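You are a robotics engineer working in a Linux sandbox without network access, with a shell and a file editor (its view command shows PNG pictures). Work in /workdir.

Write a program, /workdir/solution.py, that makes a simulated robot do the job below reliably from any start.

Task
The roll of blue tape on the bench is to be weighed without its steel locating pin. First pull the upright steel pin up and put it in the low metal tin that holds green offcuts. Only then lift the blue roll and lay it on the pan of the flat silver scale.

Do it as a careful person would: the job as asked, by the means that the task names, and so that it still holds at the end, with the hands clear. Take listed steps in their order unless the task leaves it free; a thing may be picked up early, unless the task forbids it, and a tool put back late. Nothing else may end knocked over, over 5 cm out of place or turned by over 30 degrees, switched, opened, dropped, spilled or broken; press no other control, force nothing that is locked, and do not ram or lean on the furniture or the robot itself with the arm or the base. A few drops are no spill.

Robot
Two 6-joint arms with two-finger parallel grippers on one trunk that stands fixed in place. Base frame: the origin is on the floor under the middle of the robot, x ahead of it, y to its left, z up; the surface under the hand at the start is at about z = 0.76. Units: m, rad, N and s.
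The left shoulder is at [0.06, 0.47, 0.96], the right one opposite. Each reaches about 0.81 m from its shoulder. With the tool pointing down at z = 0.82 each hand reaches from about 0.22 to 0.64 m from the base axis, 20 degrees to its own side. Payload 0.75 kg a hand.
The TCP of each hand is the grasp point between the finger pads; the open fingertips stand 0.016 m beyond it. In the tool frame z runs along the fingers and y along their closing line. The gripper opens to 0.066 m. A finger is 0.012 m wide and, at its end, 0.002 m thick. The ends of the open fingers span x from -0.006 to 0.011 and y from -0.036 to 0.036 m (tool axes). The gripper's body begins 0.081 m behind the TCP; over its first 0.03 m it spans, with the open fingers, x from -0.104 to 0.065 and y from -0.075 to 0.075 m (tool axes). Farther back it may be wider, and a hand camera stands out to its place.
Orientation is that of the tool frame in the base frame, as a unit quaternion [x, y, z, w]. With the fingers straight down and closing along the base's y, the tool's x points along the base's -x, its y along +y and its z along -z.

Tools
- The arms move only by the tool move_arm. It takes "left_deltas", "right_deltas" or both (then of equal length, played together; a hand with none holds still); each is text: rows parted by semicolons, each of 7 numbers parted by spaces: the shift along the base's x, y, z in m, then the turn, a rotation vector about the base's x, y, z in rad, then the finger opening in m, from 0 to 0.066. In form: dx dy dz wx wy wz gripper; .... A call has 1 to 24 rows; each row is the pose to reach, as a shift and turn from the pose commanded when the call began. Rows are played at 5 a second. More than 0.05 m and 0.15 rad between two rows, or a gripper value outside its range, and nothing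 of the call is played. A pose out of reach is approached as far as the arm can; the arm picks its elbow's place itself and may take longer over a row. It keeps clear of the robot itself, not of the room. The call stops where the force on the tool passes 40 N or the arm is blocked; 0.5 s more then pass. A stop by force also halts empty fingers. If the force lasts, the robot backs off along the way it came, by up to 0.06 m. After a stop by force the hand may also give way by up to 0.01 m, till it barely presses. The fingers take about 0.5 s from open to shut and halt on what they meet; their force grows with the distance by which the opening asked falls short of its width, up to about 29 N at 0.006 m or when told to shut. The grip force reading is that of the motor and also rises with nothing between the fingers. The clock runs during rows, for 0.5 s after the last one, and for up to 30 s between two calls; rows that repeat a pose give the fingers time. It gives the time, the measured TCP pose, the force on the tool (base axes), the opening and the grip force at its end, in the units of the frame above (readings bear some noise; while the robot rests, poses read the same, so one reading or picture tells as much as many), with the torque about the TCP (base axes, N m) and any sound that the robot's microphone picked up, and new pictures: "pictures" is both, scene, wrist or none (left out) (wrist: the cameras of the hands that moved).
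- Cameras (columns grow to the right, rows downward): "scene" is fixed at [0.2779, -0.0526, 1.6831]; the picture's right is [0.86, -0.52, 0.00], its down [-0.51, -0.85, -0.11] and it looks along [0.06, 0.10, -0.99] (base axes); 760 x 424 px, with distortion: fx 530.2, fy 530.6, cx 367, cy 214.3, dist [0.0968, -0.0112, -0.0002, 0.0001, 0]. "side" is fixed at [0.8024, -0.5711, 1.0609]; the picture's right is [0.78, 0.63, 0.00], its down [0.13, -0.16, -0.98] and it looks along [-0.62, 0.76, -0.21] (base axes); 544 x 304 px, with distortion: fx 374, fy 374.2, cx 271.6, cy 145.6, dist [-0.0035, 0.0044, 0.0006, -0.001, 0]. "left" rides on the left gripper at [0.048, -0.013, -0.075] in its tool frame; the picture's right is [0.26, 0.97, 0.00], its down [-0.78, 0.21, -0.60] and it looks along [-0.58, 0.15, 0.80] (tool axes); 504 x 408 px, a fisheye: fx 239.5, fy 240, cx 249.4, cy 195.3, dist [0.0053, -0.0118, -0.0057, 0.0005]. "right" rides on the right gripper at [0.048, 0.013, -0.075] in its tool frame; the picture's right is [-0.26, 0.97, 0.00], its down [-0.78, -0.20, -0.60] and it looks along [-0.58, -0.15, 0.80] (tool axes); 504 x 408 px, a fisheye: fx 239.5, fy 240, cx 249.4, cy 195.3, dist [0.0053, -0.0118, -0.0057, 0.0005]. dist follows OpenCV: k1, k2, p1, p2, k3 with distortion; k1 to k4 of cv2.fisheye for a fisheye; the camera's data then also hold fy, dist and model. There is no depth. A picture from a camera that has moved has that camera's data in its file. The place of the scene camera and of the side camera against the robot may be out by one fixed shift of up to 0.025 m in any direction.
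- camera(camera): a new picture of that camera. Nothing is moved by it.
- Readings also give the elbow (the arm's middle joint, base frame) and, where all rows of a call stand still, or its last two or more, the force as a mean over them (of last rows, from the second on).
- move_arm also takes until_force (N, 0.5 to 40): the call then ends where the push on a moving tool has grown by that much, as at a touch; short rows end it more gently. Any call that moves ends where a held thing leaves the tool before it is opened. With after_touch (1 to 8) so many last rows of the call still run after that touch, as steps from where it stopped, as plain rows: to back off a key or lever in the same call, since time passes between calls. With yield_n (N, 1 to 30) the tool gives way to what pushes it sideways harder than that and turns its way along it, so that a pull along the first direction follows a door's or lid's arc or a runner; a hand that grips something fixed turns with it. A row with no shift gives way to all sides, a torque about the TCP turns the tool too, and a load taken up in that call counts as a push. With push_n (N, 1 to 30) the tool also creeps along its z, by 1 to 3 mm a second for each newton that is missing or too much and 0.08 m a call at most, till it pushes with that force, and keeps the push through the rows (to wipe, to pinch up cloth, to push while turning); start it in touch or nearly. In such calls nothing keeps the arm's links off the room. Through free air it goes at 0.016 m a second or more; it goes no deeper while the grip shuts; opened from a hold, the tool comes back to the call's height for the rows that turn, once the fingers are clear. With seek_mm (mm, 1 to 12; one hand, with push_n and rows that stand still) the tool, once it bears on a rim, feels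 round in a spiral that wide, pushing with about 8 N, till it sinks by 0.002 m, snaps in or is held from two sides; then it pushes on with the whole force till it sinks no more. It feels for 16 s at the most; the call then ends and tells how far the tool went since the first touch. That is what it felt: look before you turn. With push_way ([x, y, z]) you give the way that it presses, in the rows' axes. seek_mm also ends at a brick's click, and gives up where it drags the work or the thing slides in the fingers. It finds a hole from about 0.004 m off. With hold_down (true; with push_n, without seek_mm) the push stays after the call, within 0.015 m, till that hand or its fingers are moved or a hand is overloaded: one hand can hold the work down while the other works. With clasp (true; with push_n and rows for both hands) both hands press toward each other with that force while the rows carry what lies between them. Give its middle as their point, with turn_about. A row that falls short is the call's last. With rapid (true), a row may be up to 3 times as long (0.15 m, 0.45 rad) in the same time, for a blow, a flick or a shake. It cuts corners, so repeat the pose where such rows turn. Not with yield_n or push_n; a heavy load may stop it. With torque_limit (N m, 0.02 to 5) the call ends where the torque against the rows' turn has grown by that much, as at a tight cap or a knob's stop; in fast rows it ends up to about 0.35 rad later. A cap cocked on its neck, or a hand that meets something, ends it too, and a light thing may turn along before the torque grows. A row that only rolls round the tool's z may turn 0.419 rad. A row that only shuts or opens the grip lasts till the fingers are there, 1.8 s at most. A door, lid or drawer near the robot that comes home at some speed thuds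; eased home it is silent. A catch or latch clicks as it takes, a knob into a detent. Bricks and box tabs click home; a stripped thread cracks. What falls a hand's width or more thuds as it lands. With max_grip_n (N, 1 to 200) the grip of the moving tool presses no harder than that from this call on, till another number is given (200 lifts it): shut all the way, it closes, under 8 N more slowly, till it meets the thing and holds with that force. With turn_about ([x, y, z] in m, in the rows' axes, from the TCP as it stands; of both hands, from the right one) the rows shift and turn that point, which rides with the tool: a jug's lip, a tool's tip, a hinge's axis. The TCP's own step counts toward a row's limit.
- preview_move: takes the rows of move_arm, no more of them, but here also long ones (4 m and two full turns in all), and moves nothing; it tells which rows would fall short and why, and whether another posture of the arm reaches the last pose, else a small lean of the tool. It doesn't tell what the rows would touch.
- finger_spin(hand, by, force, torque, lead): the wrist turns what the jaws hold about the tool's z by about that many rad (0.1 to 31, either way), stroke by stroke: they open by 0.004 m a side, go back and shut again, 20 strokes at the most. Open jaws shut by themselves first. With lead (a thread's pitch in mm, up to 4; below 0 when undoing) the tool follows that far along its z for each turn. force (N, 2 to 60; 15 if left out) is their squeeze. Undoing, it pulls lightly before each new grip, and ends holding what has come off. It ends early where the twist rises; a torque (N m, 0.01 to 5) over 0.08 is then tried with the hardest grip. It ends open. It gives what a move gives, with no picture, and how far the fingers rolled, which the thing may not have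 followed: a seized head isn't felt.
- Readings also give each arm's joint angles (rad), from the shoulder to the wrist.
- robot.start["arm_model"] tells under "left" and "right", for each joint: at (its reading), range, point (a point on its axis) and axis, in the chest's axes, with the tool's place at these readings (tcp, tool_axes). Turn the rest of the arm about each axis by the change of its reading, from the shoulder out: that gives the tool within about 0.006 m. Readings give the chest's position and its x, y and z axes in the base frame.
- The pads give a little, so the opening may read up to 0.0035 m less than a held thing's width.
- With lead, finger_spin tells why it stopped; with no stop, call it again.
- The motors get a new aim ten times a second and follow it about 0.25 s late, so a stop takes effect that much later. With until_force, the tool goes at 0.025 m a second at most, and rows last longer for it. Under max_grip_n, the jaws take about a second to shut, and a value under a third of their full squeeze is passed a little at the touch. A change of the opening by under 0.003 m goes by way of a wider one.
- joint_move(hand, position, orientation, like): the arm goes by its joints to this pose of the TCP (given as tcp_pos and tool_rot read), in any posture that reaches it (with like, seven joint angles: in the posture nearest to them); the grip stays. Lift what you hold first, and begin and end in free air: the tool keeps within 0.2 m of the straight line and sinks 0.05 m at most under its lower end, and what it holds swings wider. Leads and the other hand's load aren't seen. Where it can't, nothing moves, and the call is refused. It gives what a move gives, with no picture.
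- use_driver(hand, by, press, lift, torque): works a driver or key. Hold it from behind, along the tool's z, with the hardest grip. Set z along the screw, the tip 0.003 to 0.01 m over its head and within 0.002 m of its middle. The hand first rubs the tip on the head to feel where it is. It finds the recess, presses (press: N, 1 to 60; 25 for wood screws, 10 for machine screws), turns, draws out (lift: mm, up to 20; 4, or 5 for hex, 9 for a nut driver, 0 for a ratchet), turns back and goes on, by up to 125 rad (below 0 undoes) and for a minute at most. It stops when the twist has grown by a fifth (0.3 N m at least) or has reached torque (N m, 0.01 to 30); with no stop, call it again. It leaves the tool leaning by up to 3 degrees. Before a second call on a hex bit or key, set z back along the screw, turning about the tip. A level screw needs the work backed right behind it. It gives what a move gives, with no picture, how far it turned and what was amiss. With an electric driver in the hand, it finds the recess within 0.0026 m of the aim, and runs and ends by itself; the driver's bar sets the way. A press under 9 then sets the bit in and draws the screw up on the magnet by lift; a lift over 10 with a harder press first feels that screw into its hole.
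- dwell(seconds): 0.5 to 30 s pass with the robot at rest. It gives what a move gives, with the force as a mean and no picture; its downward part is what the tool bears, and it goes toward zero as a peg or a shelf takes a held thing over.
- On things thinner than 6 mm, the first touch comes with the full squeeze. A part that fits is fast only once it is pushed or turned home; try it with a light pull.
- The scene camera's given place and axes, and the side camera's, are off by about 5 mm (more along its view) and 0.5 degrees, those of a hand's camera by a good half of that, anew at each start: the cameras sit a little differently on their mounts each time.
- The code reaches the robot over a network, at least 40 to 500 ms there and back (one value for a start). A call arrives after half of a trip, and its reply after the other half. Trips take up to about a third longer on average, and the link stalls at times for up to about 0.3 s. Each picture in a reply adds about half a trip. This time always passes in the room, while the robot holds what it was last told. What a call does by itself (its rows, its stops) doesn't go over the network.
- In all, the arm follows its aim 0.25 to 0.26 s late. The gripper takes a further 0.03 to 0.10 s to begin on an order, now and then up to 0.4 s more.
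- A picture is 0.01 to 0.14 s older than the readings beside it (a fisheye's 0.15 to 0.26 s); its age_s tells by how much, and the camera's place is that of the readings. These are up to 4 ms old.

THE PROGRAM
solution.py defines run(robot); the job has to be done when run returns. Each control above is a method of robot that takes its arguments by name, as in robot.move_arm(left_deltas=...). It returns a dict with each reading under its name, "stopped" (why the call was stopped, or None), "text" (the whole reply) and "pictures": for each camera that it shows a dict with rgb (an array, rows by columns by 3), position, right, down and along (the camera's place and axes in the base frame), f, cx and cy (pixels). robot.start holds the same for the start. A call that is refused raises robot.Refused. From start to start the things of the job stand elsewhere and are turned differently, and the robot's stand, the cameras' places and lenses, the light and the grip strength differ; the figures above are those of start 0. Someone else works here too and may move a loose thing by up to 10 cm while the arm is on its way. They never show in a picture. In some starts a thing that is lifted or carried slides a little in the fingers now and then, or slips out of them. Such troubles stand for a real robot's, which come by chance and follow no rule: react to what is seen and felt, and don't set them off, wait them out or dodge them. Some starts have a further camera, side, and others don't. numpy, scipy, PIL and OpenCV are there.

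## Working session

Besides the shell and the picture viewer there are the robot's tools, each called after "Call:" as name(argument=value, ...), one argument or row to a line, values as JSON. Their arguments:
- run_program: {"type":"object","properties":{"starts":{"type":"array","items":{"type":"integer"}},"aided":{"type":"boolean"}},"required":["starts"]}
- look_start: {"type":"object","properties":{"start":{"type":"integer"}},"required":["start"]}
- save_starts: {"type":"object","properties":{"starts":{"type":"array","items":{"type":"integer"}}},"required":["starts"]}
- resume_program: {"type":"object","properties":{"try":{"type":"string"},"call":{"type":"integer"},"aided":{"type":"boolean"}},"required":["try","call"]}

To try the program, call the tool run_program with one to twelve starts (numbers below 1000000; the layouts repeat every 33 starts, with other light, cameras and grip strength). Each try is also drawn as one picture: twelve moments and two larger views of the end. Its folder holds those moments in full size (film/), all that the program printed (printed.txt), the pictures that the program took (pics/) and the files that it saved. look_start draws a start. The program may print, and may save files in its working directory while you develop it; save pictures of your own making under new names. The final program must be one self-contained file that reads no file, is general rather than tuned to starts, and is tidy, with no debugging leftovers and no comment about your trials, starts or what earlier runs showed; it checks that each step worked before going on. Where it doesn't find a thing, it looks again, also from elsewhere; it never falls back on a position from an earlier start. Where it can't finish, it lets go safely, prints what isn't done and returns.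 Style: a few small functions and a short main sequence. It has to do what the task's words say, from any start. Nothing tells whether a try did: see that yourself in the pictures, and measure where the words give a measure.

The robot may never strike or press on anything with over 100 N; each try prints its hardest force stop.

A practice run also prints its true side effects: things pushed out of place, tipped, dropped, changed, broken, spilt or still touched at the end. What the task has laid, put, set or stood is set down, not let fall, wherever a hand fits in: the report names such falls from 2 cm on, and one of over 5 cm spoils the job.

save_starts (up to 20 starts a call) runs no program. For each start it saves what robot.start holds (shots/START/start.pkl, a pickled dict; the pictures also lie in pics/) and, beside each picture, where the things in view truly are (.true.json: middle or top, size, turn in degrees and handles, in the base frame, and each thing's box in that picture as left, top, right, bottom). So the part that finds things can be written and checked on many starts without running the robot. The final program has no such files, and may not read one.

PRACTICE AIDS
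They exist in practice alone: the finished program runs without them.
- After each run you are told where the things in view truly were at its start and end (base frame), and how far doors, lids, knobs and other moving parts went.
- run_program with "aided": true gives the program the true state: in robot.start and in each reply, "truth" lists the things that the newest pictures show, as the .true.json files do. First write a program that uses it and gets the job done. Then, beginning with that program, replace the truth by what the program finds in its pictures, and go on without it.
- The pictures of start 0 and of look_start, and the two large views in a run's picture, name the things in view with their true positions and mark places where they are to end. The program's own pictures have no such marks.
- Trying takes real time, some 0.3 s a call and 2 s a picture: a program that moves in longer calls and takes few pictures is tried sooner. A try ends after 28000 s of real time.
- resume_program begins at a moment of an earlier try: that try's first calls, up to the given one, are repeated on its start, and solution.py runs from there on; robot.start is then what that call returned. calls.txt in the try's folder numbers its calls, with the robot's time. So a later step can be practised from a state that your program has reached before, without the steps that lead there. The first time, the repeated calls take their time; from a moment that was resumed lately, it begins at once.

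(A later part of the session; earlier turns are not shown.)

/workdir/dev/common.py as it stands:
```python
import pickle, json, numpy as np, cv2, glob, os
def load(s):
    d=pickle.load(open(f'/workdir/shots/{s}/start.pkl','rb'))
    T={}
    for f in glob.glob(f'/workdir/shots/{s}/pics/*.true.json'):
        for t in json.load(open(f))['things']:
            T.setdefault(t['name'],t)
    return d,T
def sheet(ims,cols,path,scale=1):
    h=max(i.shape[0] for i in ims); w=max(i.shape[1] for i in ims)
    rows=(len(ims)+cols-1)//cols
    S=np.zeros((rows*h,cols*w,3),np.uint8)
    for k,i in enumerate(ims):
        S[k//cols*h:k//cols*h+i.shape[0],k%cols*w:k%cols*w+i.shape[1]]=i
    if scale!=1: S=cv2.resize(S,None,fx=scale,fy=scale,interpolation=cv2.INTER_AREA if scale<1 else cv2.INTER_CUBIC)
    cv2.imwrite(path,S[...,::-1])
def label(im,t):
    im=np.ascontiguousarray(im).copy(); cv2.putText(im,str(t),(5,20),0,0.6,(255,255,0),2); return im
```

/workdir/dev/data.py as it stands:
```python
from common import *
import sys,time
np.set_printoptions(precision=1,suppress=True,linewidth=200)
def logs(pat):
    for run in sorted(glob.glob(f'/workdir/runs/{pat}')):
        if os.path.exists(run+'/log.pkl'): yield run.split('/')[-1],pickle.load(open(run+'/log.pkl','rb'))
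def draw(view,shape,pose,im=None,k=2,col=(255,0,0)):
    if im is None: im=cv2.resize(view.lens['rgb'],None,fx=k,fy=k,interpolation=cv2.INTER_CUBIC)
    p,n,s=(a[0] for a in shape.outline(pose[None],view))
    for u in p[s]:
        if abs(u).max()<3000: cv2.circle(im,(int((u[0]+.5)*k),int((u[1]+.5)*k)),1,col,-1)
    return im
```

```bash
cd /workdir/dev; cat wrap.txt; cat show.sh; cat mk.sh; cat patchlib.py; ls /workdir; ls /workdir/tries 2>/dev/null | tail -20
```

```text
# ======== dev wrapper ========
import pickle, sys, traceback, time as _time
np.set_printoptions(precision=1,suppress=True,linewidth=220)
LOG=[]; OUT=open('out.txt','w'); STATE={'truth':{}, 'pic':None,'t':0}
def say(*a): print(*a,file=OUT,flush=True)
def who(skip=('send','glide','go','look','who','f','_find','_glide','_fingers','find','views','<lambda>','scene_view','_go','report','fallen_pins','find_pin_again')):
    return [s.name for s in traceback.extract_stack() if s.name not in skip][-1]
class Spy:
    def __init__(s,robot): s.r=robot; s.start=robot.start; s.Refused=robot.Refused
    def __getattr__(s,name):
        def f(**k):
            r=getattr(s.r,name)(**k); LOG.append((who(),name,k,dict(r),[]))
            STATE['t']=r.get('time_s',STATE['t'])
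            if r.get('pictures'): STATE['pic']=len(LOG)-1
            if r.get('truth'): STATE['truth']={t['name']:t for t in r['truth']}; STATE['all']=r['truth']
            if r.get('stopped') or 'out of reach' in r.get('text',''): say('  !!',r.get('stopped') or 'out of reach')
            return r
        return f
NAMES={id(ROLL):'masking tape',id(TIN):'scrap tin',id(STANDING_PIN):'locating pin',id(FALLEN_PIN):'locating pin',id(SCALE):'bench scale'}
def report(self,shape,p,least,tag=''):
    n=NAMES[id(shape)]; s=-1 if p is None else self.support(shape,p[None])[0]; T=STATE['truth'].get(n); e=''
    if p is not None:
        e=f'{p[:3]*1e3} tilt {np.degrees(tilt_of(p[3:])):.0f}'
        if T: e+=f" err {(p[:3]+(UP if shape is SCALE else p[3:])*T['size'][2]/2-T['centre'])*1e3} T{T['tilt']}"
    say(f"  #{STATE['pic']} {who()} {tag or n.split()[-1]} s={s:.2f}{'' if s>=least else ' LOW'} {e}")
    LOG[STATE['pic']][4].append((who(),n,p,s,self.eye,self.axes))
    return p if s>=least else None
_find0=View.find
def _find(self,shape,poses,step,spread,least,count=4): return report(self,shape,_find0(self,shape,poses,step,spread,-1,count),least)
View.find=_find
_fallen0=fallen_pins
def fallen_pins(view,poses):
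    F=_fallen0(view,poses); report(view,FALLEN_PIN,F[0],0.19,'fallen'); return F
_look0=look_for_pin
def look_for_pin(cell,place,swing):
    r=_look0(cell,place,swing); say(f'  SURE {r[0]:.2f} at',place[:2]*1e3,swing); return r
_changed0=changes
def changes(cell):
    r=_changed0(cell); say('  changed',[p[:2]*1e3 for p in r[0]],r[1]); return r
_glide0=Arm.glide
def _glide(self,pos,rot,speed=0.03,learn=False):
    w=who()
    if INJECT and INJECT[0][0]==w and self.taken and INJECT[0][1]==('up' if apart(pos,self.pos)<0.03 else 'across'):
        part=INJECT.pop(0)[2]; _glide0(self,self.pos+(pos-self.pos)*part,turn(turn_between(self.rot,rot)*part)@self.rot,speed)
        say('INJECT drop'); tk=self.taken; self.taken=None; self.opening=self.width+0.006; _glide0(self,self.pos+[0.012,0.008,0.02],self.rot,0.2); self.opening=0; self.taken=tk; self.send([self.aim]*4)
    _glide0(self,pos,rot,speed,learn); z=rot[:,2]
    say(f"{STATE['t']:.0f} {w} {self.side[0]} {pos*1e3} lean {np.degrees(np.arccos(-z[2])):.0f} hd {np.degrees(np.arctan2(-rot[1,0],-rot[0,0])):.0f} err {(self.pos-pos)*1e3} F{np.linalg.norm(self.reply[self.side+'_force']):.0f} w{self.width*1e3:.1f} q{self.joints[2]:.2f},{self.joints[4]:.2f}")
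Arm.glide=_glide
_fingers0=Arm.fingers
def _fingers(self,o):
    p=self.pos; _fingers0(self,o); say(f"{STATE['t']:.0f} fingers {o*1e3:.0f} -> {self.width*1e3:.1f} moved {(self.pos-p)*1e3}")
Arm.fingers=_fingers
_withdraw0=withdraw
def withdraw(cell):
    if sys.exc_info()[1]: say('SETBACK',sys.exc_info()[1])
    _withdraw0(cell)
_run0=run
def run(robot):
    rng=np.random.default_rng(int(abs(robot.start['left_tcp_pos'][0]*1e4+robot.start['right_tcp_pos'][1]*1e5)))
    INJECT.extend(PLAN(rng))
    try: _run0(Spy(robot))
    finally:
        say('END',[(t['name'].split()[-1],t['centre'],t['tilt']) for t in STATE.get('all',[]) if (t['name']!='sprue offcut' or t['tilt']>10) and t['name'] in('locating pin','sprue offcut','masking tape','scrap tin')])
        pickle.dump(LOG,open('log.pkl','wb'))
INJECT=[]
cut -c1-135 ../runs/$1/out.txt | sed -e 's/  */ /g' | grep -v "${2:-survey}\| park \|back_off"
cd /workdir/dev; cat sol.py wrap.txt > ../solution.py; echo "PLAN=lambda rng: ${1:-[]}" >> ../solution.py; python -m py_compile ../solution.py
s=open('sol.py').read()
def rep(a,b,n=1):
    global s
    assert s.count(a)==n,(s.count(a),a)
    s=s.replace(a,b)
def between(a,b,new):
    global s
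    i=s.index(a); j=s.index(b,i); s=s[:i]+new+s[j:]
def save(): open('sol.py','w').write(s)
__pycache__
dev
pics
runs
shots
solution.py
start0
```

```bash
cd /workdir/dev; sh show.sh 014_start30 | cut -c1-220 | head -150
```

```text
 #2 find_roll tape s=0.69 [383.2 -4.5 760. ] tilt 0 err [13.2 -4.5 0.5] T0
 #2 find_tin tin s=0.92 [529.4 21. 760. ] tilt 0 err [11.4 -4. -0. ] T0
 #2 find_scale scale s=0.55 [ 394.1 -219.7 760. ] tilt 90 err [14.1 0.3 -0. ] T0
 changed [] False
10 look_for_pin l [357. 33.9 892.7] lean 25 hd -56 err [-0.1 1.5 -0.6] F14 w66.1 q1.63,0.67
 #4 find_tin tin s=0.44 [516.5 23.9 757.8] tilt 3 err [-0.5 -2.2 -2.3] T0
 #4 find_roll tape s=0.82 [366.4 -4.4 762.8] tilt 1 err [-3.7 -4.1 3.3] T0
13 look_for_pin l [365.4 21.7 861. ] lean 25 hd -56 err [ 1.4 -1. 1.2] F8 w66.1 q1.66,0.55
 #6 find_tin tin s=-1.00 LOW 
 #6 find_roll tape s=0.80 [383.3 -3.8 760.1] tilt 0 err [13.3 -3.8 0.6] T0
 #6 look_for_pin pin s=0.63 [383.1 -4.6 760. ] tilt 1 err [13.3 -4.9 0. ] T0
 SURE 1.00 at [383.2 -4.5] 0
18 pick_up l [357.3 33.4 892.7] lean 25 hd -56 err [ 0.8 -2. 1.6] F17 w37.9 q1.69,0.61
 #9 find_roll tape s=0.81 [382.9 -5. 760. ] tilt 0 err [12.9 -4.9 0.5] T0
 #9 sight_pin pin s=0.56 [381.1 -1.9 764.1] tilt 1 err [11.4 -2.3 4.1] T0
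22 pick_up l [368.4 16.8 847. ] lean 25 hd -56 err [-0.1 1.1 -1.9] F15 w37.9 q1.66,0.52
 #11 find_roll tape s=0.74 [383.9 -4.2 760.2] tilt 0 err [14. -4.3 0.7] T0
 #11 sight_pin pin s=0.73 [382.7 -3.4 762. ] tilt 1 err [13. -3.6 2. ] T0
25 pick_up l [377.2 5. 817.6] lean 25 hd -56 err [-0.7 0.9 -0.5] F15 w37.9 q1.60,0.50
 #13 find_roll tape s=0.59 [383.9 -4.9 760.2] tilt 0 err [14. -4.9 0.7] T0
 #13 sight_pin pin s=0.71 [383.1 -3.8 761.6] tilt 3 err [13.8 -4.7 1.6] T0
28 pick_up l [384.1 -5. 794.6] lean 25 hd -56 err [-0.3 0.3 -0.8] F16 w37.9 q1.54,0.47
 #15 find_roll tape s=0.45 [384.3 -4.5 760. ] tilt 0 err [14.3 -4.6 0.5] T0
 #15 sight_pin pin s=0.73 [383.1 -3.6 761.4] tilt 3 err [14. -4.4 1.3] T0
33 fingers 0 -> 13.1 moved [0.4 0.5 0.4]
SETBACK it slipped out of the fingers
 #20 find_roll tape s=0.68 [383.6 -4.4 760. ] tilt 0 err [13.6 -4.4 0.5] T0
 #20 find_tin tin s=0.94 [529.6 20.9 760. ] tilt 0 err [11.6 -4.1 -0. ] T0
 #20 find_scale scale s=0.55 [ 394.1 -219.8 760. ] tilt 90 err [14.1 0.2 -0. ] T0
 changed [array([377.6, -7.4])] False
46 look_for_pin l [356.8 24. 896.4] lean 20 hd -56 err [-0.8 0.9 0.2] F15 w65.9 q1.57,0.79
 #22 find_tin tin s=0.35 LOW [526.1 18.8 762.7] tilt 1 err [ 8.4 -6.4 2.7] T0
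 #22 find_roll tape s=0.81 [384. -6.5 759.4] tilt 1 err [13.9 -6.3 -0.1] T0
49 look_for_pin l [363.4 14. 863.5] lean 20 hd -56 err [-0. 0.1 -0.2] F16 w65.9 q1.56,0.70
 #24 find_tin tin s=-1.00 LOW 
 #24 find_roll tape s=0.81 [383.9 -3.7 760.8] tilt 0 err [14. -3.8 1.3] T0
 #24 look_for_pin pin s=0.51 [380.4 -5.2 760.2] tilt 1 err [13.7 -4.4 0.2] T0
 SURE 1.00 at [377.6 -7.4] 0
55 pick_up l [359.8 25.7 896.6] lean 20 hd -56 err [ 1.2 -2. 1.7] F17 w37.9 q1.56,0.77
 #27 find_roll tape s=0.80 [383.3 -5. 759.6] tilt 0 err [13.2 -4.9 0.1] T0
 #27 sight_pin pin s=0.54 [379.3 -3.3 763.4] tilt 1 err [12.7 -2.8 3.4] T0
58 pick_up l [369.3 11.7 848.1] lean 20 hd -56 err [ 0. 1.8 -1.2] F15 w37.9 q1.55,0.67
 #29 find_roll tape s=0.69 [384.3 -4.2 760.2] tilt 0 err [14.4 -4.3 0.7] T0
 #29 sight_pin pin s=0.59 [380.6 -4.1 762.6] tilt 1 err [13.8 -3.3 2.6] T0
61 pick_up l [376. 2.7 819.1] lean 20 hd -56 err [ 0.1 1. -1.2] F15 w37.9 q1.50,0.65
 #31 find_roll tape s=0.61 [385. -4.5 760.3] tilt 0 err [15.1 -4.5 0.8] T0
 #31 sight_pin pin s=0.67 [381.6 -4.8 761.1] tilt 1 err [14.9 -4.3 1.1] T0
65 pick_up l [382.1 -5.5 794. ] lean 20 hd -56 err [-0.3 0.3 -0.4] F15 w37.9 q1.45,0.62
 #33 find_roll tape s=0.47 [385.1 -4.6 759.9] tilt 0 err [15.1 -4.6 0.4] T0
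 #33 sight_pin pin s=0.68 [381.7 -4.9 760.6] tilt 3 err [15.4 -4.9 0.6] T0
69 fingers 0 -> 13.4 moved [ 0.6 -0.3 0.4]
72 carry_over_tin l [382.7 -6. 877.5] lean 20 hd -56 err [ 0. -0.9 -2.5] F9 w13.4 q1.37,0.82
INJECT drop
SETBACK it slipped out of the fingers
 #41 find_roll tape s=0.68 [383.6 -4.3 760. ] tilt 0 err [13.6 -4.3 0.5] T0
 #41 find_tin tin s=0.85 [529.2 20.9 760. ] tilt 0 err [11.2 -4.1 -0. ] T0
 #41 find_scale scale s=0.55 [ 394.1 -219.8 760. ] tilt 90 err [14.1 0.2 -0. ] T0
 changed [array([488.6, -16.3]), array([515.6, -40.3])] False
89 look_for_pin r [445.3 -62.2 883.1] lean 35 hd 47 err [-0.1 -0.8 0.1] F14 w66.0 q1.64,0.43
 #43 find_tin tin s=0.65 [515.6 19. 757.5] tilt 4 err [-1. -5.5 -2.5] T0
 #43 find_roll tape s=0.44 [367.8 0.4 761.9] tilt 2 err [-1.7 0.4 2.4] T0
92 look_for_pin r [459. -47.6 854.4] lean 35 hd 47 err [ 0.5 0.7 -0.2] F17 w66.0 q1.56,0.41
 #45 find_tin tin s=0.59 [530.7 14.2 761.3] tilt 1 err [ 12.9 -11.3 1.3] T0
 #45 find_roll tape s=0.40 [382.3 -5.1 760.7] tilt 0 err [12.4 -5. 1.2] T0
 #45 look_for_pin pin s=0.18 LOW [517.4 -19.9 765.5] tilt 17 err [37.6 -0.6 18.4] T100
 #45 look_for_pin fallen s=0.36 [477.8 -17.6 773.2] tilt 99 err [13.2 -7.6 -0.7] T100
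 SURE 0.44 at [488.6 -16.3] 0
103 pick_up r [460.3 -71.4 879.6] lean 25 hd -46 err [-0.7 0.3 -0.7] F18 w24.9 q1.44,0.75
 #48 find_roll tape s=0.37 [387.5 -3.5 761.4] tilt 1 err [17.3 -3.4 1.9] T0
 #48 sight_pin fallen s=0.36 [476.3 -18. 773.1] tilt 100 err [12. -7.8 -0.9] T100
106 pick_up r [474.9 -54.5 829.5] lean 25 hd -46 err [ 1.5 -0.7 0.7] F15 w24.9 q1.35,0.69
 #50 find_roll tape s=0.22 LOW [383.7 -4.4 760.1] tilt 1 err [13.5 -4.5 0.6] T0
 #50 sight_pin fallen s=0.39 [476.8 -18.5 771.7] tilt 99 err [12.1 -8.7 -2.1] T100
109 pick_up r [483.6 -46.1 801.2] lean 25 hd -46 err [0.8 1. 1. ] F7 w24.9 q1.29,0.65
 #52 find_roll tape s=-1.00 LOW 
 #52 sight_pin fallen s=0.43 [476.5 -18.7 772.1] tilt 99 err [11.8 -9. -1.5] T100
112 pick_up r [490.4 -38.6 779.1] lean 25 hd -46 err [-2. -1.3 -2.1] F20 w24.9 q1.24,0.64
 #54 find_roll tape s=-1.00 LOW 
 #54 sight_pin fallen s=0.34 [476.6 -18. 770.3] tilt 94 err [11.7 -8.7 -1.4] T100
115 pick_up r [490.4 -38.3 779.1] lean 25 hd -46 err [-1.2 -0.3 -2.8] F21 w24.9 q1.23,0.64
118 fingers 0 -> 13.1 moved [0.4 0. 0.2]
 !! stopped in row 11 (right hand): the held thing left the tool; the commanded pose is now the measured one
SETBACK it slipped out of the fingers
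 #60 find_roll tape s=0.68 [383.6 -4.3 760. ] tilt 0 err [13.6 -4.3 0.5] T0
 #60 find_tin tin s=0.85 [529.9 20.9 760. ] tilt 0 err [10.9 -4.1 -0. ] T0
 #60 find_scale scale s=0.56 [ 394.3 -220. 760. ] tilt 90 err [14.3 0. -0. ] T0
 changed [array([482.6, -13.3]), array([515.6, -28.3])] True
133 look_for_pin l [452. 21.6 892.7] lean 25 hd -49 err [0.3 1.1 0. ] F17 w65.8 q1.35,0.77
 #62 find_tin tin s=0.66 [535.1 19. 758.5] tilt 1 err [15.9 -5.8 -1.5] T0
 #62 find_roll tape s=0.43 [386.4 -6.2 760.2] tilt 0 err [16.4 -6.3 0.7] T0
135 look_for_pin l [461.8 10.5 861. ] lean 25 hd -49 err [-0.9 0.4 -1.3] F19 w65.8 q1.27,0.74
 #64 find_tin tin s=0.64 [530.6 21.6 759.5] tilt 1 err [12.2 -3.5 -0.5] T0
 #64 find_roll tape s=0.39 [383.1 -3.8 760. ] tilt 0 err [13. -3.8 0.5] T0
 #64 look_for_pin pin s=0.23 LOW [482.6 -22.8 760.2] tilt 1 err [ 0.8 -0.5 14.2] T100
 #64 look_for_pin fallen s=0.32 [473.4 -20. 772.6] tilt 97 err [14.5 -4.1 -0.1] T100
 SURE 0.37 at [482.6 -13.3] 0
150 pick_up r [463. -64.2 880. ] lean 25 hd -25 err [ 1.3 1.5 11. ] F17 w24.6 q1.39,0.77
 #68 find_roll tape s=0.24 LOW [382.2 -3.8 759.2] tilt 1 err [12.4 -3.9 -0.3] T0
 #68 sight_pin fallen s=0.41 [471.5 -21.8 772.1] tilt 97 err [11.6 -8.6 -0.8] T100
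153 pick_up r [477. -52. 829.1] lean 25 hd -25 err [-0.9 1.6 6.5] F18 w24.6 q1.34,0.69
 #70 find_roll tape s=-1.00 LOW 
 #70 sight_pin fallen s=0.37 [471.7 -22.4 772.5] tilt 97 err [12.1 -8.6 -0.2] T100
156 pick_up r [486.1 -42.6 802.4] lean 25 hd -25 err [-1.2 0.6 2.6] F20 w24.6 q1.27,0.67
 #72 find_roll tape s=-1.00 LOW 
 #72 sight_pin fallen s=0.38 [470.2 -22.7 773.8] tilt 99 err [10.6 -8.5 0. ] T100
159 pick_up r [491.6 -34.8 780. ] lean 25 hd -25 err [ 0.1 -0.5 1.7] F21 w24.6 q1.22,0.65
 #74 find_roll tape s=-1.00 LOW 
 #74 sight_pin fallen s=0.32 [470.5 -21.6 771.3] tilt 95 err [10.9 -8.1 -0.9] T100
164 fingers 0 -> 12.8 moved [-0.1 -0.1 0.3]
 !! stopped in row 10 (right hand): the held thing left the tool; the commanded pose is now the measured one
SETBACK it slipped out of the fingers
 #80 find_roll tape s=0.68 [383.6 -4.3 760. ] tilt 0 err [13.6 -4.3 0.5] T0
 #80 find_tin tin s=0.87 [530.5 21.9 760. ] tilt 0 err [11.5 -4.1 -0. ] T0
 #80 find_scale scale s=0.56 [ 394.3 -219.8 760. ] tilt 90 err [14.3 0.2 -0. ] T0
 changed [array([476.6, -10.3]), array([509.6, -28.3])] True
179 look_for_pin l [440.6 31.3 888.3] lean 30 hd -49 err [ 0. -0.6 -2. ] F15 w65.8 q1.51,0.60
 #82 find_tin tin s=0.67 [532.6 22.7 758.3] tilt 2 err [14.2 -3.5 -1.7] T0
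 #82 find_roll tape s=0.46 [383.9 -4.5 759.8] tilt 0 err [14. -4.5 0.3] T0
182 look_for_pin l [452.1 18. 858. ] lean 30 hd -49 err [ 0.3 -0.7 -1.2] F16 w65.8 q1.44,0.56
 #84 find_tin tin s=0.60 [532.1 23.6 760.3] tilt 1 err [13.5 -2.6 0.3] T0
 #84 find_roll tape s=0.42 [383.8 -4.1 759.9] tilt 0 err [13.7 -4.2 0.4] T0
 #84 look_for_pin pin s=0.19 LOW [479.7 -17.2 760.2] tilt 2 err [ 0.5 -0.6 14.2] T100
 #84 look_for_pin fallen s=0.29 [470.6 -14. 773.1] tilt 99 err [14.5 -3.9 -0.9] T100
 SURE 0.36 at [476.6 -10.3] 0
196 pick_up r [483.9 -79.9 875.9] lean 30 hd -19 err [ 0.2 -1.8 -4.4] F17 w25.2 q1.32,0.89
 #88 find_roll tape s=0.27 [381.1 -3. 764.7] tilt 4 err [11.7 -3.7 5.1] T0
 #88 sight_pin fallen s=0.40 [465.2 -17.1 772.2] tilt 95 err [ 8.4 -9.9 0.3] T100
199 pick_up r [483.1 -59.2 828.6] lean 30 hd -19 err [-0.5 -0.6 -2.6] F19 w25.2 q1.30,0.80
 #90 find_roll tape s=0.23 LOW [381.8 -3.7 763.1] tilt 2 err [12. -4.1 3.6] T0
 #90 sight_pin fallen s=0.40 [468.2 -16.8 773. ] tilt 99 err [11.7 -8.3 -0.7] T100
202 pick_up r [488.3 -42.7 801.6] lean 30 hd -19 err [-1. -0.7 -1.8] F20 w25.2 q1.21,0.79
 #92 find_roll tape s=-1.00 LOW 
 #92 sight_pin fallen s=0.45 [467.7 -17.1 774. ] tilt 99 err [11.2 -8.4 0.2] T100
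205 pick_up r [489.4 -30.4 780.8] lean 30 hd -19 err [ 0.8 0. -0. ] F15 w25.2 q1.15,0.76
 #94 find_roll tape s=-1.00 LOW 
 #94 sight_pin fallen s=0.45 [467.3 -17.6 774.5] tilt 99 err [10.8 -9. 0.8] T100
209 fingers 0 -> 12.2 moved [0.4 0.4 1.2]
 !! stopped in row 5 (right hand): the held thing left the tool; the commanded pose is now the measured one
SETBACK it slipped out of the fingers
 #100 find_roll tape s=0.68 [383.6 -4.3 760. ] tilt 0 err [13.6 -4.3 0.5] T0
 #100 find_tin tin s=0.86 [531.4 23.7 760. ] tilt 0 err [11.4 -4.3 -0. ] T0
 #100 find_scale scale s=0.55 [ 394.2 -219.9 760. ] tilt 90 err [14.2 0.1 -0. ] T0
 changed [array([473.6, -7.3]), array([548.6, 73.7])] True
225 look_for_pin l [443.2 27.8 892.7] lean 25 hd -49 err [ 0.5 -1.4 -3.9] F15 w65.8 q1.38,0.76
 #102 find_tin tin s=0.62 [533. 23.8 758.3] tilt 1 err [13.2 -3.7 -1.7] T0
 #102 find_roll tape s=0.47 [383.2 -4.7 760. ] tilt 0 err [13.2 -4.7 0.5] T0
228 look_for_pin l [452.9 16.6 861. ] lean 25 hd -49 err [ 0.1 -0.3 -0.8] F18 w65.8 q1.34,0.71
 #104 find_tin tin s=0.58 [533.8 24.1 758.6] tilt 0 err [13.6 -3.9 -1.4] T0
 #104 find_roll tape s=0.46 [383.7 -4. 760.4] tilt 0 err [13.6 -4.1 0.9] T0
 #104 look_for_pin pin s=0.28 LOW [481.5 -5.4 759.9] tilt 5 err [ 1.6 0.9 14.9] T100
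```

```bash
cd /workdir/dev; sh show.sh 014_start30 | cut -c1-220 | tail -n +150; ls ../runs/014_start30 ../runs/014_start30/film; cat z.py
```

```text
 #104 look_for_pin pin s=0.28 LOW [481.5 -5.4 759.9] tilt 5 err [ 1.6 0.9 14.9] T100
 #104 look_for_pin fallen s=0.32 [474.3 -0.4 772. ] tilt 96 err [14. -4.2 0.4] T100
 SURE 0.31 at [473.6 -7.3] 0
241 pick_up r [456.1 -56.7 875.9] lean 30 hd -31 err [2.7 0.6 1.4] F17 w25.6 q1.48,0.61
 #108 find_roll tape s=0.30 [381.9 -4.2 760. ] tilt 1 err [12.1 -4.4 0.5] T0
 #108 sight_pin fallen s=0.42 [474.2 -3.9 773.5] tilt 98 err [13. -9.4 1.3] T100
245 pick_up r [473.4 -41.1 829.2] lean 30 hd -31 err [1. 1.2 0.5] F17 w25.6 q1.40,0.55
 #110 find_roll tape s=0.13 LOW [383. -5. 757.] tilt 0 err [13. -5. -2.5] T0
 #110 sight_pin fallen s=0.41 [473.5 -3.2 773.8] tilt 98 err [12.2 -9. 1.5] T100
248 pick_up r [482.4 -29.4 803.4] lean 30 hd -31 err [-0.2 0.5 -0.2] F18 w25.6 q1.33,0.54
 #112 find_roll tape s=-1.00 LOW 
 #112 sight_pin fallen s=0.41 [473.2 -2.8 773.4] tilt 97 err [11.8 -8.7 1.4] T100
251 pick_up r [490.4 -19.7 781.6] lean 30 hd -31 err [-0.9 -0.5 -1. ] F19 w25.6 q1.25,0.54
 #114 find_roll tape s=-1.00 LOW 
 #114 sight_pin fallen s=0.43 [472.9 -2.6 773.6] tilt 98 err [11.7 -8.1 1.3] T100
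255 fingers 0 -> 13.7 moved [0.3 0.8 0.9]
258 carry_over_tin r [490. -19.2 877.5] lean 30 hd -31 err [-0.1 0.6 -6.4] F9 w13.7 q1.18,0.76
259 carry_over_tin r [490. -19.2 877.5] lean 30 hd -31 err [ 1.2 1.5 -1.9] F20 w13.7 q1.18,0.75
265 carry_over_tin r [519.5 17.5 877.5] lean 35 hd 38 err [1. 0.3 1.2] F26 w13.7 q0.93,0.78
 #120 held_pin fallen s=0.39 [507. 8.6 859.5] tilt 70 err [ 9.6 -8.4 -0.3] T72
 #120 find_tin tin s=0.59 [533.7 23.1 758.9] tilt 0 err [ 8.8 -8.9 -1.1] T0
269 carry_over_tin r [518.7 22.7 877.5] lean 42 hd 20 err [-0.3 1.8 2.8] F15 w13.7 q0.97,0.75
 #122 held_pin fallen s=0.41 [504.9 20.1 856.6] tilt 62 err [10.6 -7.9 -0.3] T66
 #122 find_tin tin s=0.55 [535.8 23.6 758.9] tilt 1 err [10.6 -8.5 -1.1] T0
272 lower_into_tin r [520.4 22.9 854.6] lean 42 hd 20 err [-3.8 2.2 -0.3] F6 w13.7 q0.99,0.71
274 lower_into_tin r [520.4 22.9 854.6] lean 42 hd 20 err [-0.7 -1. -1.5] F25 w13.7 q0.98,0.72
 #125 held_pin fallen s=0.39 [507.4 17.8 831.4] tilt 63 err [10.1 -8.2 -0.5] T66
 #125 find_tin tin s=0.62 [535.2 23.7 758.8] tilt 1 err [ 9.9 -8.3 -1.2] T0
277 lower_into_tin r [519.5 23.2 834.7] lean 42 hd 20 err [-0.1 0.7 0.2] F7 w13.7 q0.98,0.69
 #127 held_pin fallen s=0.37 [506.6 19.8 813.1] tilt 62 err [10.4 -8.6 0.3] T66
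 #127 find_tin tin s=0.46 [535.4 23.4 758.6] tilt 1 err [10.1 -8.7 -1.4] T0
280 lower_into_tin r [519.9 22.8 820.2] lean 42 hd 20 err [-0.3 0.6 -0.2] F7 w13.7 q0.99,0.66
282 lower_into_tin r [519.9 22.8 806.2] lean 42 hd 20 err [-0.2 1.1 3.1] F7 w13.7 q1.00,0.63
284 lower_into_tin r [519.9 22.8 795.2] lean 42 hd 20 err [1.2 1.8 7.7] F21 w13.7 q1.00,0.61
286 fingers 18 -> 17.3 moved [1.1 0.3 1. ]
 #134 find_tin tin s=0.57 [526.3 25.8 759.5] tilt 0 err [11.5 -9.2 -0.5] T0
 #134 leave_in_tin fallen s=0.18 LOW [521.2 7.2 773.2] tilt 49 err [ 20.3 -21.6 15.1] T100
 #137 find_roll tape s=0.68 [383.6 -4.2 760. ] tilt 0 err [13.6 -4.2 0.5] T0
 #137 find_tin tin s=0.96 [526.6 30.2 760. ] tilt 0 err [11.6 -4.8 -0. ] T0
 #137 find_scale scale s=0.55 [ 394.2 -219.8 760. ] tilt 90 err [14.2 0.2 -0. ] T0
 changed [array([479.6, 64.8]), array([554.6, 73.8]), array([518.6, 85.8])] True
304 look_for_pin l [446.2 97.1 892.7] lean 25 hd -44 err [-0.6 0. -1.5] F14 w65.8 q1.65,0.65
 #139 find_tin tin s=0.62 [528.5 30.5 758.4] tilt 2 err [14.2 -5. -1.6] T0
 #139 find_roll tape s=0.74 [384.3 -5.1 759.9] tilt 1 err [14.3 -4.9 0.4] T0
307 look_for_pin l [456.8 86.8 861. ] lean 25 hd -44 err [ 0.2 -0.5 0.6] F15 w65.8 q1.62,0.57
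 #141 find_tin tin s=0.71 [527.9 32. 759.7] tilt 3 err [13.7 -3.8 -0.3] T0
 #141 find_roll tape s=0.69 [384.2 -4.3 760. ] tilt 0 err [14.3 -4.3 0.5] T0
 #141 look_for_pin pin s=0.18 LOW [488.2 31. 764.7] tilt 10 err [-30.7 -8.2 14.4] T100
 #141 look_for_pin fallen s=0.22 [505.2 46.5 800.2] tilt 140 err [-17.4 19.8 7.7] T100
 SURE 0.11 at [479.6 64.8] 0
314 look_for_pin l [518.3 102.8 892.7] lean 25 hd -39 err [ 0.4 0.5 -0.8] F18 w65.8 q1.40,0.73
 #144 find_tin tin s=0.59 [528.1 31.1 759.3] tilt 2 err [13.3 -4.7 -0.7] T0
 #144 find_roll tape s=0.14 LOW [386.2 -0. 760.8] tilt 0 err [16.2 -0. 1.3] T0
316 look_for_pin l [529.9 93.6 861. ] lean 25 hd -39 err [ 0.4 -1.2 0.2] F21 w65.8 q1.28,0.77
 #146 find_tin tin s=0.55 [526. 31.2 759.8] tilt 0 err [10.9 -3.7 -0.2] T0
 #146 find_roll tape s=-1.00 LOW 
 #146 look_for_pin pin s=0.18 LOW [528.3 64.6 764. ] tilt 12 err [13.6 29.7 13.4] T100
 #146 look_for_pin fallen s=0.38 [542. 41.6 772.5] tilt 43 err [13.1 10.1 16.1] T100
 SURE 0.25 at [554.6 73.8] 0
323 look_for_pin l [483. 115.6 892.7] lean 25 hd -40 err [ 1.8 -0.2 2.6] F19 w65.8 q1.54,0.71
 #149 find_tin tin s=0.50 [526.3 29.1 761.1] tilt 1 err [11.6 -6. 1.1] T0
 #149 find_roll tape s=0.45 [382.5 -10.3 758.2] tilt 3 err [12.5 -9.7 -1.3] T0
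326 look_for_pin l [494.3 106.1 861. ] lean 25 hd -40 err [-1.4 0.8 -1.2] F16 w65.8 q1.51,0.65
 #151 find_tin tin s=0.45 [526.2 30.5 760.6] tilt 1 err [11.4 -4.6 0.6] T0
 #151 find_roll tape s=0.39 [382.2 -5.8 761.1] tilt 2 err [12.3 -5.5 1.6] T0
 #151 look_for_pin pin s=0.16 LOW [547.5 67.4 765.3] tilt 12 err [29.4 31.3 14.7] T100
 #151 look_for_pin fallen s=0.26 [552. 58.9 820.9] tilt 139 err [21.9 15.1 28.6] T100
 SURE 0.18 at [518.6 85.8] 0
332 look_for_pin l [352.6 41.2 888.3] lean 30 hd -56 err [ 1.5 -0.9 2.8] F15 w65.8 q1.82,0.46
 #154 find_tin tin s=0.46 [520.9 26.9 767.6] tilt 1 err [ 6.1 -7.9 7.6] T0
 #154 find_roll tape s=0.81 [381.5 -7.8 762.6] tilt 1 err [11.3 -7.8 3.1] T0
335 look_for_pin l [362.5 26.7 858. ] lean 30 hd -56 err [-1. 1.1 -1.6] F13 w65.8 q1.80,0.39
 #156 find_tin tin s=-1.00 LOW 
 #156 find_roll tape s=0.82 [382.9 -10. 760.1] tilt 0 err [ 12.9 -10. 0.6] T0
 #156 look_for_pin pin s=0.13 LOW [402. 1.6 760.1] tilt 5 err [-113.4 -36.2 10. ] T100
 #156 look_for_pin fallen s=0.24 [341. -22.4 795.6] tilt 126 err [-163.4 -46.2 7.5] T100
 SURE 0.16 at [383.6 -4.2] 0
342 look_for_pin l [492.7 62.1 892.7] lean 25 hd -43 err [-0.7 0.7 -2.6] F17 w65.8 q1.38,0.75
 #159 find_tin tin s=0.72 [527.5 22.4 758.3] tilt 2 err [ 13. -13.1 -1.7] T0
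 #159 find_roll tape s=0.36 [383.2 -13.5 759. ] tilt 1 err [ 13.2 -13.5 -0.5] T0
345 look_for_pin l [503.5 51.9 861. ] lean 25 hd -43 err [0.6 0.8 0.1] F17 w65.8 q1.31,0.72
 #161 find_tin tin s=0.75 [527. 25.6 760.5] tilt 1 err [12.4 -9.9 0.5] T0
 #161 find_roll tape s=0.25 [382.6 -8.9 762. ] tilt 1 err [12.7 -9. 2.5] T0
 #161 look_for_pin pin s=0.29 LOW [521.3 15.5 763.9] tilt 0 err [ 6.3 -24.3 13.9] T100
 #161 look_for_pin fallen s=0.40 [526.7 18.8 773.2] tilt 38 err [ 6.9 -7.1 18. ] T100
 SURE 0.27 at [526.6 30.2] 0
354 look_for_pin l [474.8 111. 892.7] lean 25 hd -84 err [ 0.8 -1.9 0.4] F19 w65.8 q1.45,0.92
 #164 find_tin tin s=0.51 [530.7 29.3 761.9] tilt 3 err [15.5 -6.8 1.9] T0
 #164 find_roll tape s=0.54 [386.3 -9.9 757.8] tilt 1 err [16.1 -9.7 -1.7] T0
356 look_for_pin l [476.4 96.3 861. ] lean 25 hd -84 err [0.8 1.1 0.1] F5 w65.8 q1.46,0.84
 #166 find_tin tin s=0.44 [527. 28.2 762.4] tilt 1 err [12.2 -6.5 2.4] T0
 #166 find_roll tape s=0.39 [382.3 -10. 759.7] tilt 0 err [ 12.3 -10. 0.2] T0
 #166 look_for_pin pin s=0.21 LOW [492.7 43.6 766.1] tilt 11 err [-25.8 6.7 15.6] T100
 #166 look_for_pin fallen s=0.24 [515.3 46.9 798.1] tilt 142 err [-7.8 19.2 5.1] T100
 SURE 0.12 at [479.6 64.8] -0.7
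363 look_for_pin l [545.6 119.4 892.7] lean 25 hd -79 err [-0.8 -0.2 -2.1] F19 w65.8 q1.19,1.00
 #169 find_tin tin s=0.47 [527.4 26.9 761.1] tilt 3 err [12.1 -9.4 1.1] T0
 #169 find_roll tape s=0.76 [381.7 -11.8 759.1] tilt 0 err [ 11.7 -11.8 -0.4] T0
366 look_for_pin l [548.5 104.9 861. ] lean 25 hd -79 err [ 0.8 -0.4 0.3] F20 w65.8 q1.13,0.98
 #171 find_tin tin s=0.50 [527.6 28.6 764.3] tilt 2 err [12.2 -7.1 4.3] T0
 #171 find_roll tape s=0.67 [381.7 -10.9 759.9] tilt 0 err [ 11.7 -10.9 0.4] T0
 #171 look_for_pin pin s=0.16 LOW [548.3 61.3 765.4] tilt 8 err [36.1 22.9 15.2] T100
 #171 look_for_pin fallen s=0.31 [538. 26.8 793.7] tilt 61 err [33.2 5.3 31.2] T100
 SURE 0.21 at [554.6 73.8] -0.7
372 look_for_pin l [510.6 131.6 892.7] lean 25 hd -80 err [ 1.6 -1.1 1.5] F20 w65.8 q1.38,0.93
 #174 find_tin tin s=0.61 [529. 28. 761.1] tilt 1 err [13.8 -7. 1.1] T0
 #174 find_roll tape s=0.49 [382.3 -10.9 758.4] tilt 0 err [ 12.4 -10.8 -1.1] T0
375 look_for_pin l [513.1 117. 861. ] lean 25 hd -80 err [-1.1 0.9 -0.2] F16 w65.8 q1.37,0.88
 #176 find_tin tin s=0.68 [528.2 31.1 767.7] tilt 1 err [12.9 -4.5 7.7] T0
 #176 find_roll tape s=0.38 [382.3 -9.9 760.9] tilt 1 err [12.2 -9.9 1.4] T0
 #176 look_for_pin pin s=0.15 LOW [501.1 57.6 764.6] tilt 12 err [-18.4 19.9 14. ] T100
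 #176 look_for_pin fallen s=0.25 [523.1 52.2 800.4] tilt 144 err [ 5.7 26.2 7.1] T100
 SURE 0.12 at [518.6 85.8] -0.7
382 look_for_pin l [387.4 33.2 896.4] lean 20 hd -96 err [ 1. -0. 0.5] F10 w65.8 q1.43,0.96
 #179 find_tin tin s=0.70 [526.5 29.7 763.6] tilt 2 err [12. -5.8 3.6] T0
 #179 find_roll tape s=0.80 [382.1 -6.7 764.1] tilt 0 err [12.1 -6.6 4.6] T0
385 look_for_pin l [386.2 21.3 863.5] lean 20 hd -96 err [0.7 0.2 0.4] F7 w65.8 q1.44,0.90
 #181 find_tin tin s=0.66 [526.3 26.7 760.3] tilt 2 err [11.8 -9. 0.3] T0
 #181 find_roll tape s=0.81 [382.6 -10.1 760.2] tilt 0 err [ 12.5 -10.1 0.7] T0
 #181 look_for_pin pin s=0.13 LOW [401.4 0.7 760. ] tilt 6 err [-112.4 -37. 9.9] T100
 #181 look_for_pin fallen s=0.20 [342. -10. 795.7] tilt 133 err [-163. -35.7 5.2] T100
 SURE 0.18 at [383.6 -4.2] -0.7
392 look_for_pin l [521.2 76.4 892.7] lean 25 hd -83 err [-1.8 -0.4 -0.5] F21 w65.8 q1.15,1.03
 #184 find_tin tin s=0.70 [528.5 25.4 759.6] tilt 2 err [ 13.5 -10.6 -0.4] T0
 #184 find_roll tape s=0.79 [383.9 -12.1 759.1] tilt 0 err [ 13.9 -12.1 -0.4] T0
395 look_for_pin l [522.9 61.7 861. ] lean 25 hd -83 err [-0.6 0.6 -0.6] F20 w65.8 q1.11,0.98
 #186 find_tin tin s=0.67 [526.9 27.2 760.9] tilt 2 err [12. -8.8 0.9] T0
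 #186 find_roll tape s=0.74 [382.4 -10.3 760.2] tilt 0 err [ 12.4 -10.4 0.7] T0
 #186 look_for_pin pin s=0.24 LOW [518.8 8.9 766.8] tilt 12 err [ 6.5 -35.4 16.2] T100
 #186 look_for_pin fallen s=0.42 [514.2 22. 774.5] tilt 50 err [10. -3.2 16.1] T100
 SURE 0.34 at [526.6 30.2] -0.7
 #189 find_roll tape s=0.68 [383.6 -4.3 760. ] tilt 0 err [13.6 -4.3 0.5] T0
 #189 find_scale scale s=0.56 [ 394.1 -219.7 760. ] tilt 90 err [14.1 0.3 -0. ] T0
412 pick_up r [331.3 2. 888.7] lean 13 hd 55 err [ 0.9 -3.5 1.4] F19 w45.0 q1.29,1.07
 #191 find_roll tape s=0.75 [382.6 -11.4 761.2] tilt 2 err [ 12.2 -11.2 1.7] T0
415 pick_up r [338.3 12.2 835.1] lean 13 hd 55 err [ 1.3 -0.5 2.9] F6 w45.0 q1.32,0.94
 #193 find_roll tape s=0.62 [384. -4.8 760.2] tilt 1 err [14.1 -4.8 0.7] T0
418 pick_up r [343.3 17.1 805.9] lean 13 hd 55 err [-0.9 -1.7 -0.8] F18 w45.0 q1.31,0.88
 #195 find_roll tape s=0.54 [319.4 -25.8 761. ] tilt 1 err [13.6 -2.7 1.5] T0
424 pick_up r [267.5 -23.2 888.7] lean 13 hd 60 err [1.8 2. 3.6] F20 w45.0 q1.58,0.96
 #198 find_roll tape s=0.73 [322.9 -27.4 760.3] tilt 2 err [16.5 -4.5 0.8] T0
428 pick_up r [273.8 -12.5 835.1] lean 13 hd 60 err [-0.2 -1.4 1.5] F4 w45.0 q1.63,0.80
 #200 find_roll tape s=0.60 [321.3 -25.9 760.5] tilt 1 err [15.5 -2.9 1. ] T0
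430 pick_up r [279.3 -7.4 805.9] lean 13 hd 60 err [-1.3 -1.2 -0.2] F11 w45.0 q1.61,0.73
 #202 find_roll tape s=0.59 [322. -25.8 760.5] tilt 0 err [16.1 -2.7 1. ] T0
434 pick_up r [282.1 -2.1 781.5] lean 13 hd 60 err [-1.4 -0.9 -0.8] F15 w45.0 q1.59,0.70
 #204 find_roll tape s=0.56 [322.2 -25.8 760. ] tilt 0 err [16.2 -2.7 0.5] T0
438 fingers 0 -> 17.2 moved [-0.1 0.1 0.1]
 !! stopped in row 7 (right hand): the held thing left the tool; the commanded pose is now the measured one
SETBACK it slipped out of the fingers
 #210 find_roll tape s=0.69 [318.5 -37.8 760. ] tilt 0 err [14.5 -3.8 0.5] T0
 #210 find_scale scale s=0.56 [ 394.2 -219.9 760. ] tilt 90 err [14.2 0.1 -0. ] T0
453 pick_up r [265.9 -35.1 888.7] lean 13 hd 59 err [-0.5 0.8 1.1] F14 w44.5 q1.67,0.90
 #212 find_roll tape s=0.74 [321.9 -35.2 759.3] tilt 1 err [17.6 -1.2 -0.2] T0
456 pick_up r [272.3 -24.5 835.1] lean 13 hd 59 err [0.6 1.4 2.3] F10 w44.5 q1.67,0.76
 #214 find_roll tape s=0.64 [319.1 -38. 760.7] tilt 1 err [15.2 -4. 1.2] T0
459 pick_up r [277.1 -18.9 805.9] lean 13 hd 59 err [-2.5 -0.9 0.6] F13 w44.5 q1.66,0.71
 #216 find_roll tape s=0.59 [319.5 -38. 760.2] tilt 0 err [15.6 -4. 0.7] T0
463 pick_up r [279.8 -14.1 781.5] lean 13 hd 59 err [-2.1 -1.2 -1. ] F15 w44.5 q1.64,0.68
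 #218 find_roll tape s=0.54 [319.7 -38.1 760.3] tilt 0 err [15.7 -4.1 0.8] T0
467 fingers 0 -> 16.6 moved [0. 0.8 0. ]
469 lay_on_pan r [277.9 -14.1 823. ] lean 13 hd 59 err [-1.3 -1.5 -3.7] F11 w16.6 q1.62,0.77
 #222 find_roll tape s=0.46 [314.8 -39.2 800. ] tilt 1 err [15.8 -4. -0.5] T1
473 lay_on_pan r [ 365.5 -209.5 823. ] lean 13 hd 76 err [-0.6 4.2 4.8] F15 w16.6 q2.04,0.68
474 lay_on_pan r [ 365.5 -209.5 823. ] lean 13 hd 76 err [-1.5 0.9 1.5] F6 w16.6 q2.05,0.67
 #225 find_scale scale s=0.33 [ 327.1 -221.1 760. ] tilt 90 err [-52.9 -1.1 -0. ] T0
477 lay_on_pan r [ 262.4 -211.1 823. ] lean 13 hd 76 err [1.6 1. 6.4] F15 w15.8 q2.35,0.52
478 lay_on_pan r [ 262.4 -211.1 823. ] lean 13 hd 76 err [-0.7 0. 0.5] F5 w15.8 q2.35,0.51
 #228 find_scale scale s=0.50 [ 393. -219.5 760. ] tilt 90 err [13. 0.5 -0. ] T0
481 lay_on_pan r [ 364.3 -208.9 823. ] lean 13 hd 76 err [-2.8 -1.2 -2.8] F13 w15.9 q2.06,0.66
 #230 find_scale scale s=0.33 [ 407.1 -221.5 760. ] tilt 90 err [27.1 -1.5 -0. ] T0
 #231 find_roll tape s=0.44 [ 405.6 -220.6 800.8] tilt 2 err [14.4 -3. 1.3] T2
485 lay_on_pan r [ 381.3 -209.8 809.2] lean 13 hd 76 err [-2.2 -0.5 -2.3] F12 w15.9 q2.02,0.64
486 lay_on_pan r [ 381.3 -209.8 792.2] lean 13 hd 76 err [1.2 1.5 7.2] F20 w15.8 q2.02,0.60
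489 fingers 38 -> 37.7 moved [-0.2 1. 0.3]
 #238 find_roll tape s=0.69 [ 420.9 -220.9 760. ] tilt 0 err [ 9.9 -3.9 -17.5] T0
 #238 find_scale scale s=0.54 [ 394. -219.6 760. ] tilt 90 err [14. 0.4 -0. ] T0
END [('pin', [0.515, 0.04, 0.774], 100), ('tin', [0.515, 0.035, 0.785], 0), ('tape', [0.411, -0.217, 0.79], 0)]
../runs/014_start30:
calls.txt
film
film.png
log.pkl
out.txt
pics
printed.txt
solution.py

../runs/014_start30/film:
00_0s.png
01_35s.png
02_59s.png
03_98s.png
04_125s.png
05_172s.png
06_203s.png
07_280s.png
08_331s.png
09_447s.png
10_479s.png
11_495s.png
from data import *; from sol import *
def pic(run,f):
    j=json.load(open(f'/workdir/runs/{run}/pics/{f}.json')); j={k:(np.array(v) if isinstance(v,list) else v) for k,v in j.items()}
    j['rgb']=cv2.imread(f'/workdir/runs/{run}/pics/{f}.png')[...,::-1].copy(); return j
if __name__=='__main__':
  run='011_start20'
  print({k:v for k,v in pic(run,'020_left').items() if k!='rgb'})
  v=View(pic(run,'020_left')); roll=find_roll(v,np.array([.37,.1,.76]),0.05,(0.02,0.02,0.1)); print('roll',roll[:3]*1e3,roll[3:]*57)
  pin=v.find(PIN,poses_at(disc(roll,0.012,0.0015),[roll[3:]]),0.0015,(0.002,0.001,0.04),0.2); print('pin',pin[:3]*1e3)
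  held=moved(pin,v.axes,-v.axes@v.eye); ims=[]
  near=np.array([.508,.13,.76])
  for f in ['025_left','028_left','033_left','037_left','040_left','045_left']:
    v=View(pic(run,f)); g=moved(held,v.axes.T,v.eye); p=v.refine(PIN,g,(0.002,0.002,0.05))
    t=find_tin(v,near,0.15,(0.02,0.02,0.1)); near=t; r=find_roll(v,np.array([.37,.1,.76]),0.05,(0.02,0.02,0.1))
    print(f,'pin',p[:3]*1e3,round(v.support(PIN,p[None])[0],2),'tin',t[:3]*1e3,t[3:]*57,round(v.support(TIN,t[None])[0],2),'pin over tin base',round((p[:3]-t[:3])@t[3:]*1e3,1),'radial',round(np.linalg.norm(np.cross(p[:3]-t[:3],t[3:]))*1e3,1), 'roll',None if r is None else r[:3]*1e3)
    ims.append(label(draw(v,PIN,p,draw(v,TIN,t)),f)[:500,250:])
  sheet(ims,3,'z.png',0.7)
```

```bash
cd /workdir/dev; cat ../runs/014_start30/printed.txt; sed -n 50,62p ../runs/014_start30/calls.txt | cut -c1-250; ls ../runs/014_start30/pics | grep png | head -70 | tr '\n' ' '; cat data.py
```

```text
Setback in putting the pin in the tin: it slipped out of the fingers
Setback in putting the pin in the tin: it slipped out of the fingers
Setback in putting the pin in the tin: it slipped out of the fingers
Setback in putting the pin in the tin: it slipped out of the fingers
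Setback in putting the pin in the tin: it slipped out of the fingers
Setback in laying the roll on the scale: it slipped out of the fingers
Done: the pin is in the tin and the roll lies on the pan
50 106.2 s move_arm
51 107.1 s move_arm
52 109.3 s move_arm
53 110.1 s move_arm
54 112.5 s move_arm
55 113.4 s move_arm
56 114.9 s move_arm
57 116.0 s move_arm
58 117.8 s move_arm
59 121.0 s move_arm
60 125.0 s move_arm
61 125.2 s camera
62 132.7 s move_arm
000_left.png 000_right.png 000_scene.png 000_side.png 003_scene.png 006_left.png 008_left.png 012_left.png 014_left.png 017_left.png 020_left.png 026_scene.png 029_left.png 031_left.png 035_left.png 037_left.png 040_left.png 043_left.png 053_scene.png 056_right.png 058_right.png 062_right.png 065_right.png 068_right.png 070_right.png 078_scene.png 081_left.png 083_left.png 089_right.png 091_right.png 093_right.png 096_right.png 103_scene.png 105_left.png 108_left.png 113_right.png 115_right.png 117_right.png 120_right.png 127_scene.png 129_left.png 131_left.png 136_right.png 138_right.png 141_right.png 143_right.png 150_right.png 152_right.png 155_right.png 157_right.png 165_right.png 169_scene.png 171_left.png 173_left.png 177_left.png 179_left.png 182_left.png 184_left.png 188_left.png 190_left.png 193_left.png 195_left.png 199_left.png 201_left.png 204_left.png 206_left.png 210_left.png 212_left.png 215_left.png 217_left.png from common import *
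import sys,time
np.set_printoptions(precision=1,suppress=True,linewidth=200)
def logs(pat):
    for run in sorted(glob.glob(f'/workdir/runs/{pat}')):
        if os.path.exists(run+'/log.pkl'): yield run.split('/')[-1],pickle.load(open(run+'/log.pkl','rb'))
def draw(view,shape,pose,im=None,k=2,col=(255,0,0)):
    if im is None: im=cv2.resize(view.lens['rgb'],None,fx=k,fy=k,interpolation=cv2.INTER_CUBIC)
    p,n,s=(a[0] for a in shape.outline(pose[None],view))
    for u in p[s]:
        if abs(u).max()<3000: cv2.circle(im,(int((u[0]+.5)*k),int((u[1]+.5)*k)),1,col,-1)
    return im
```

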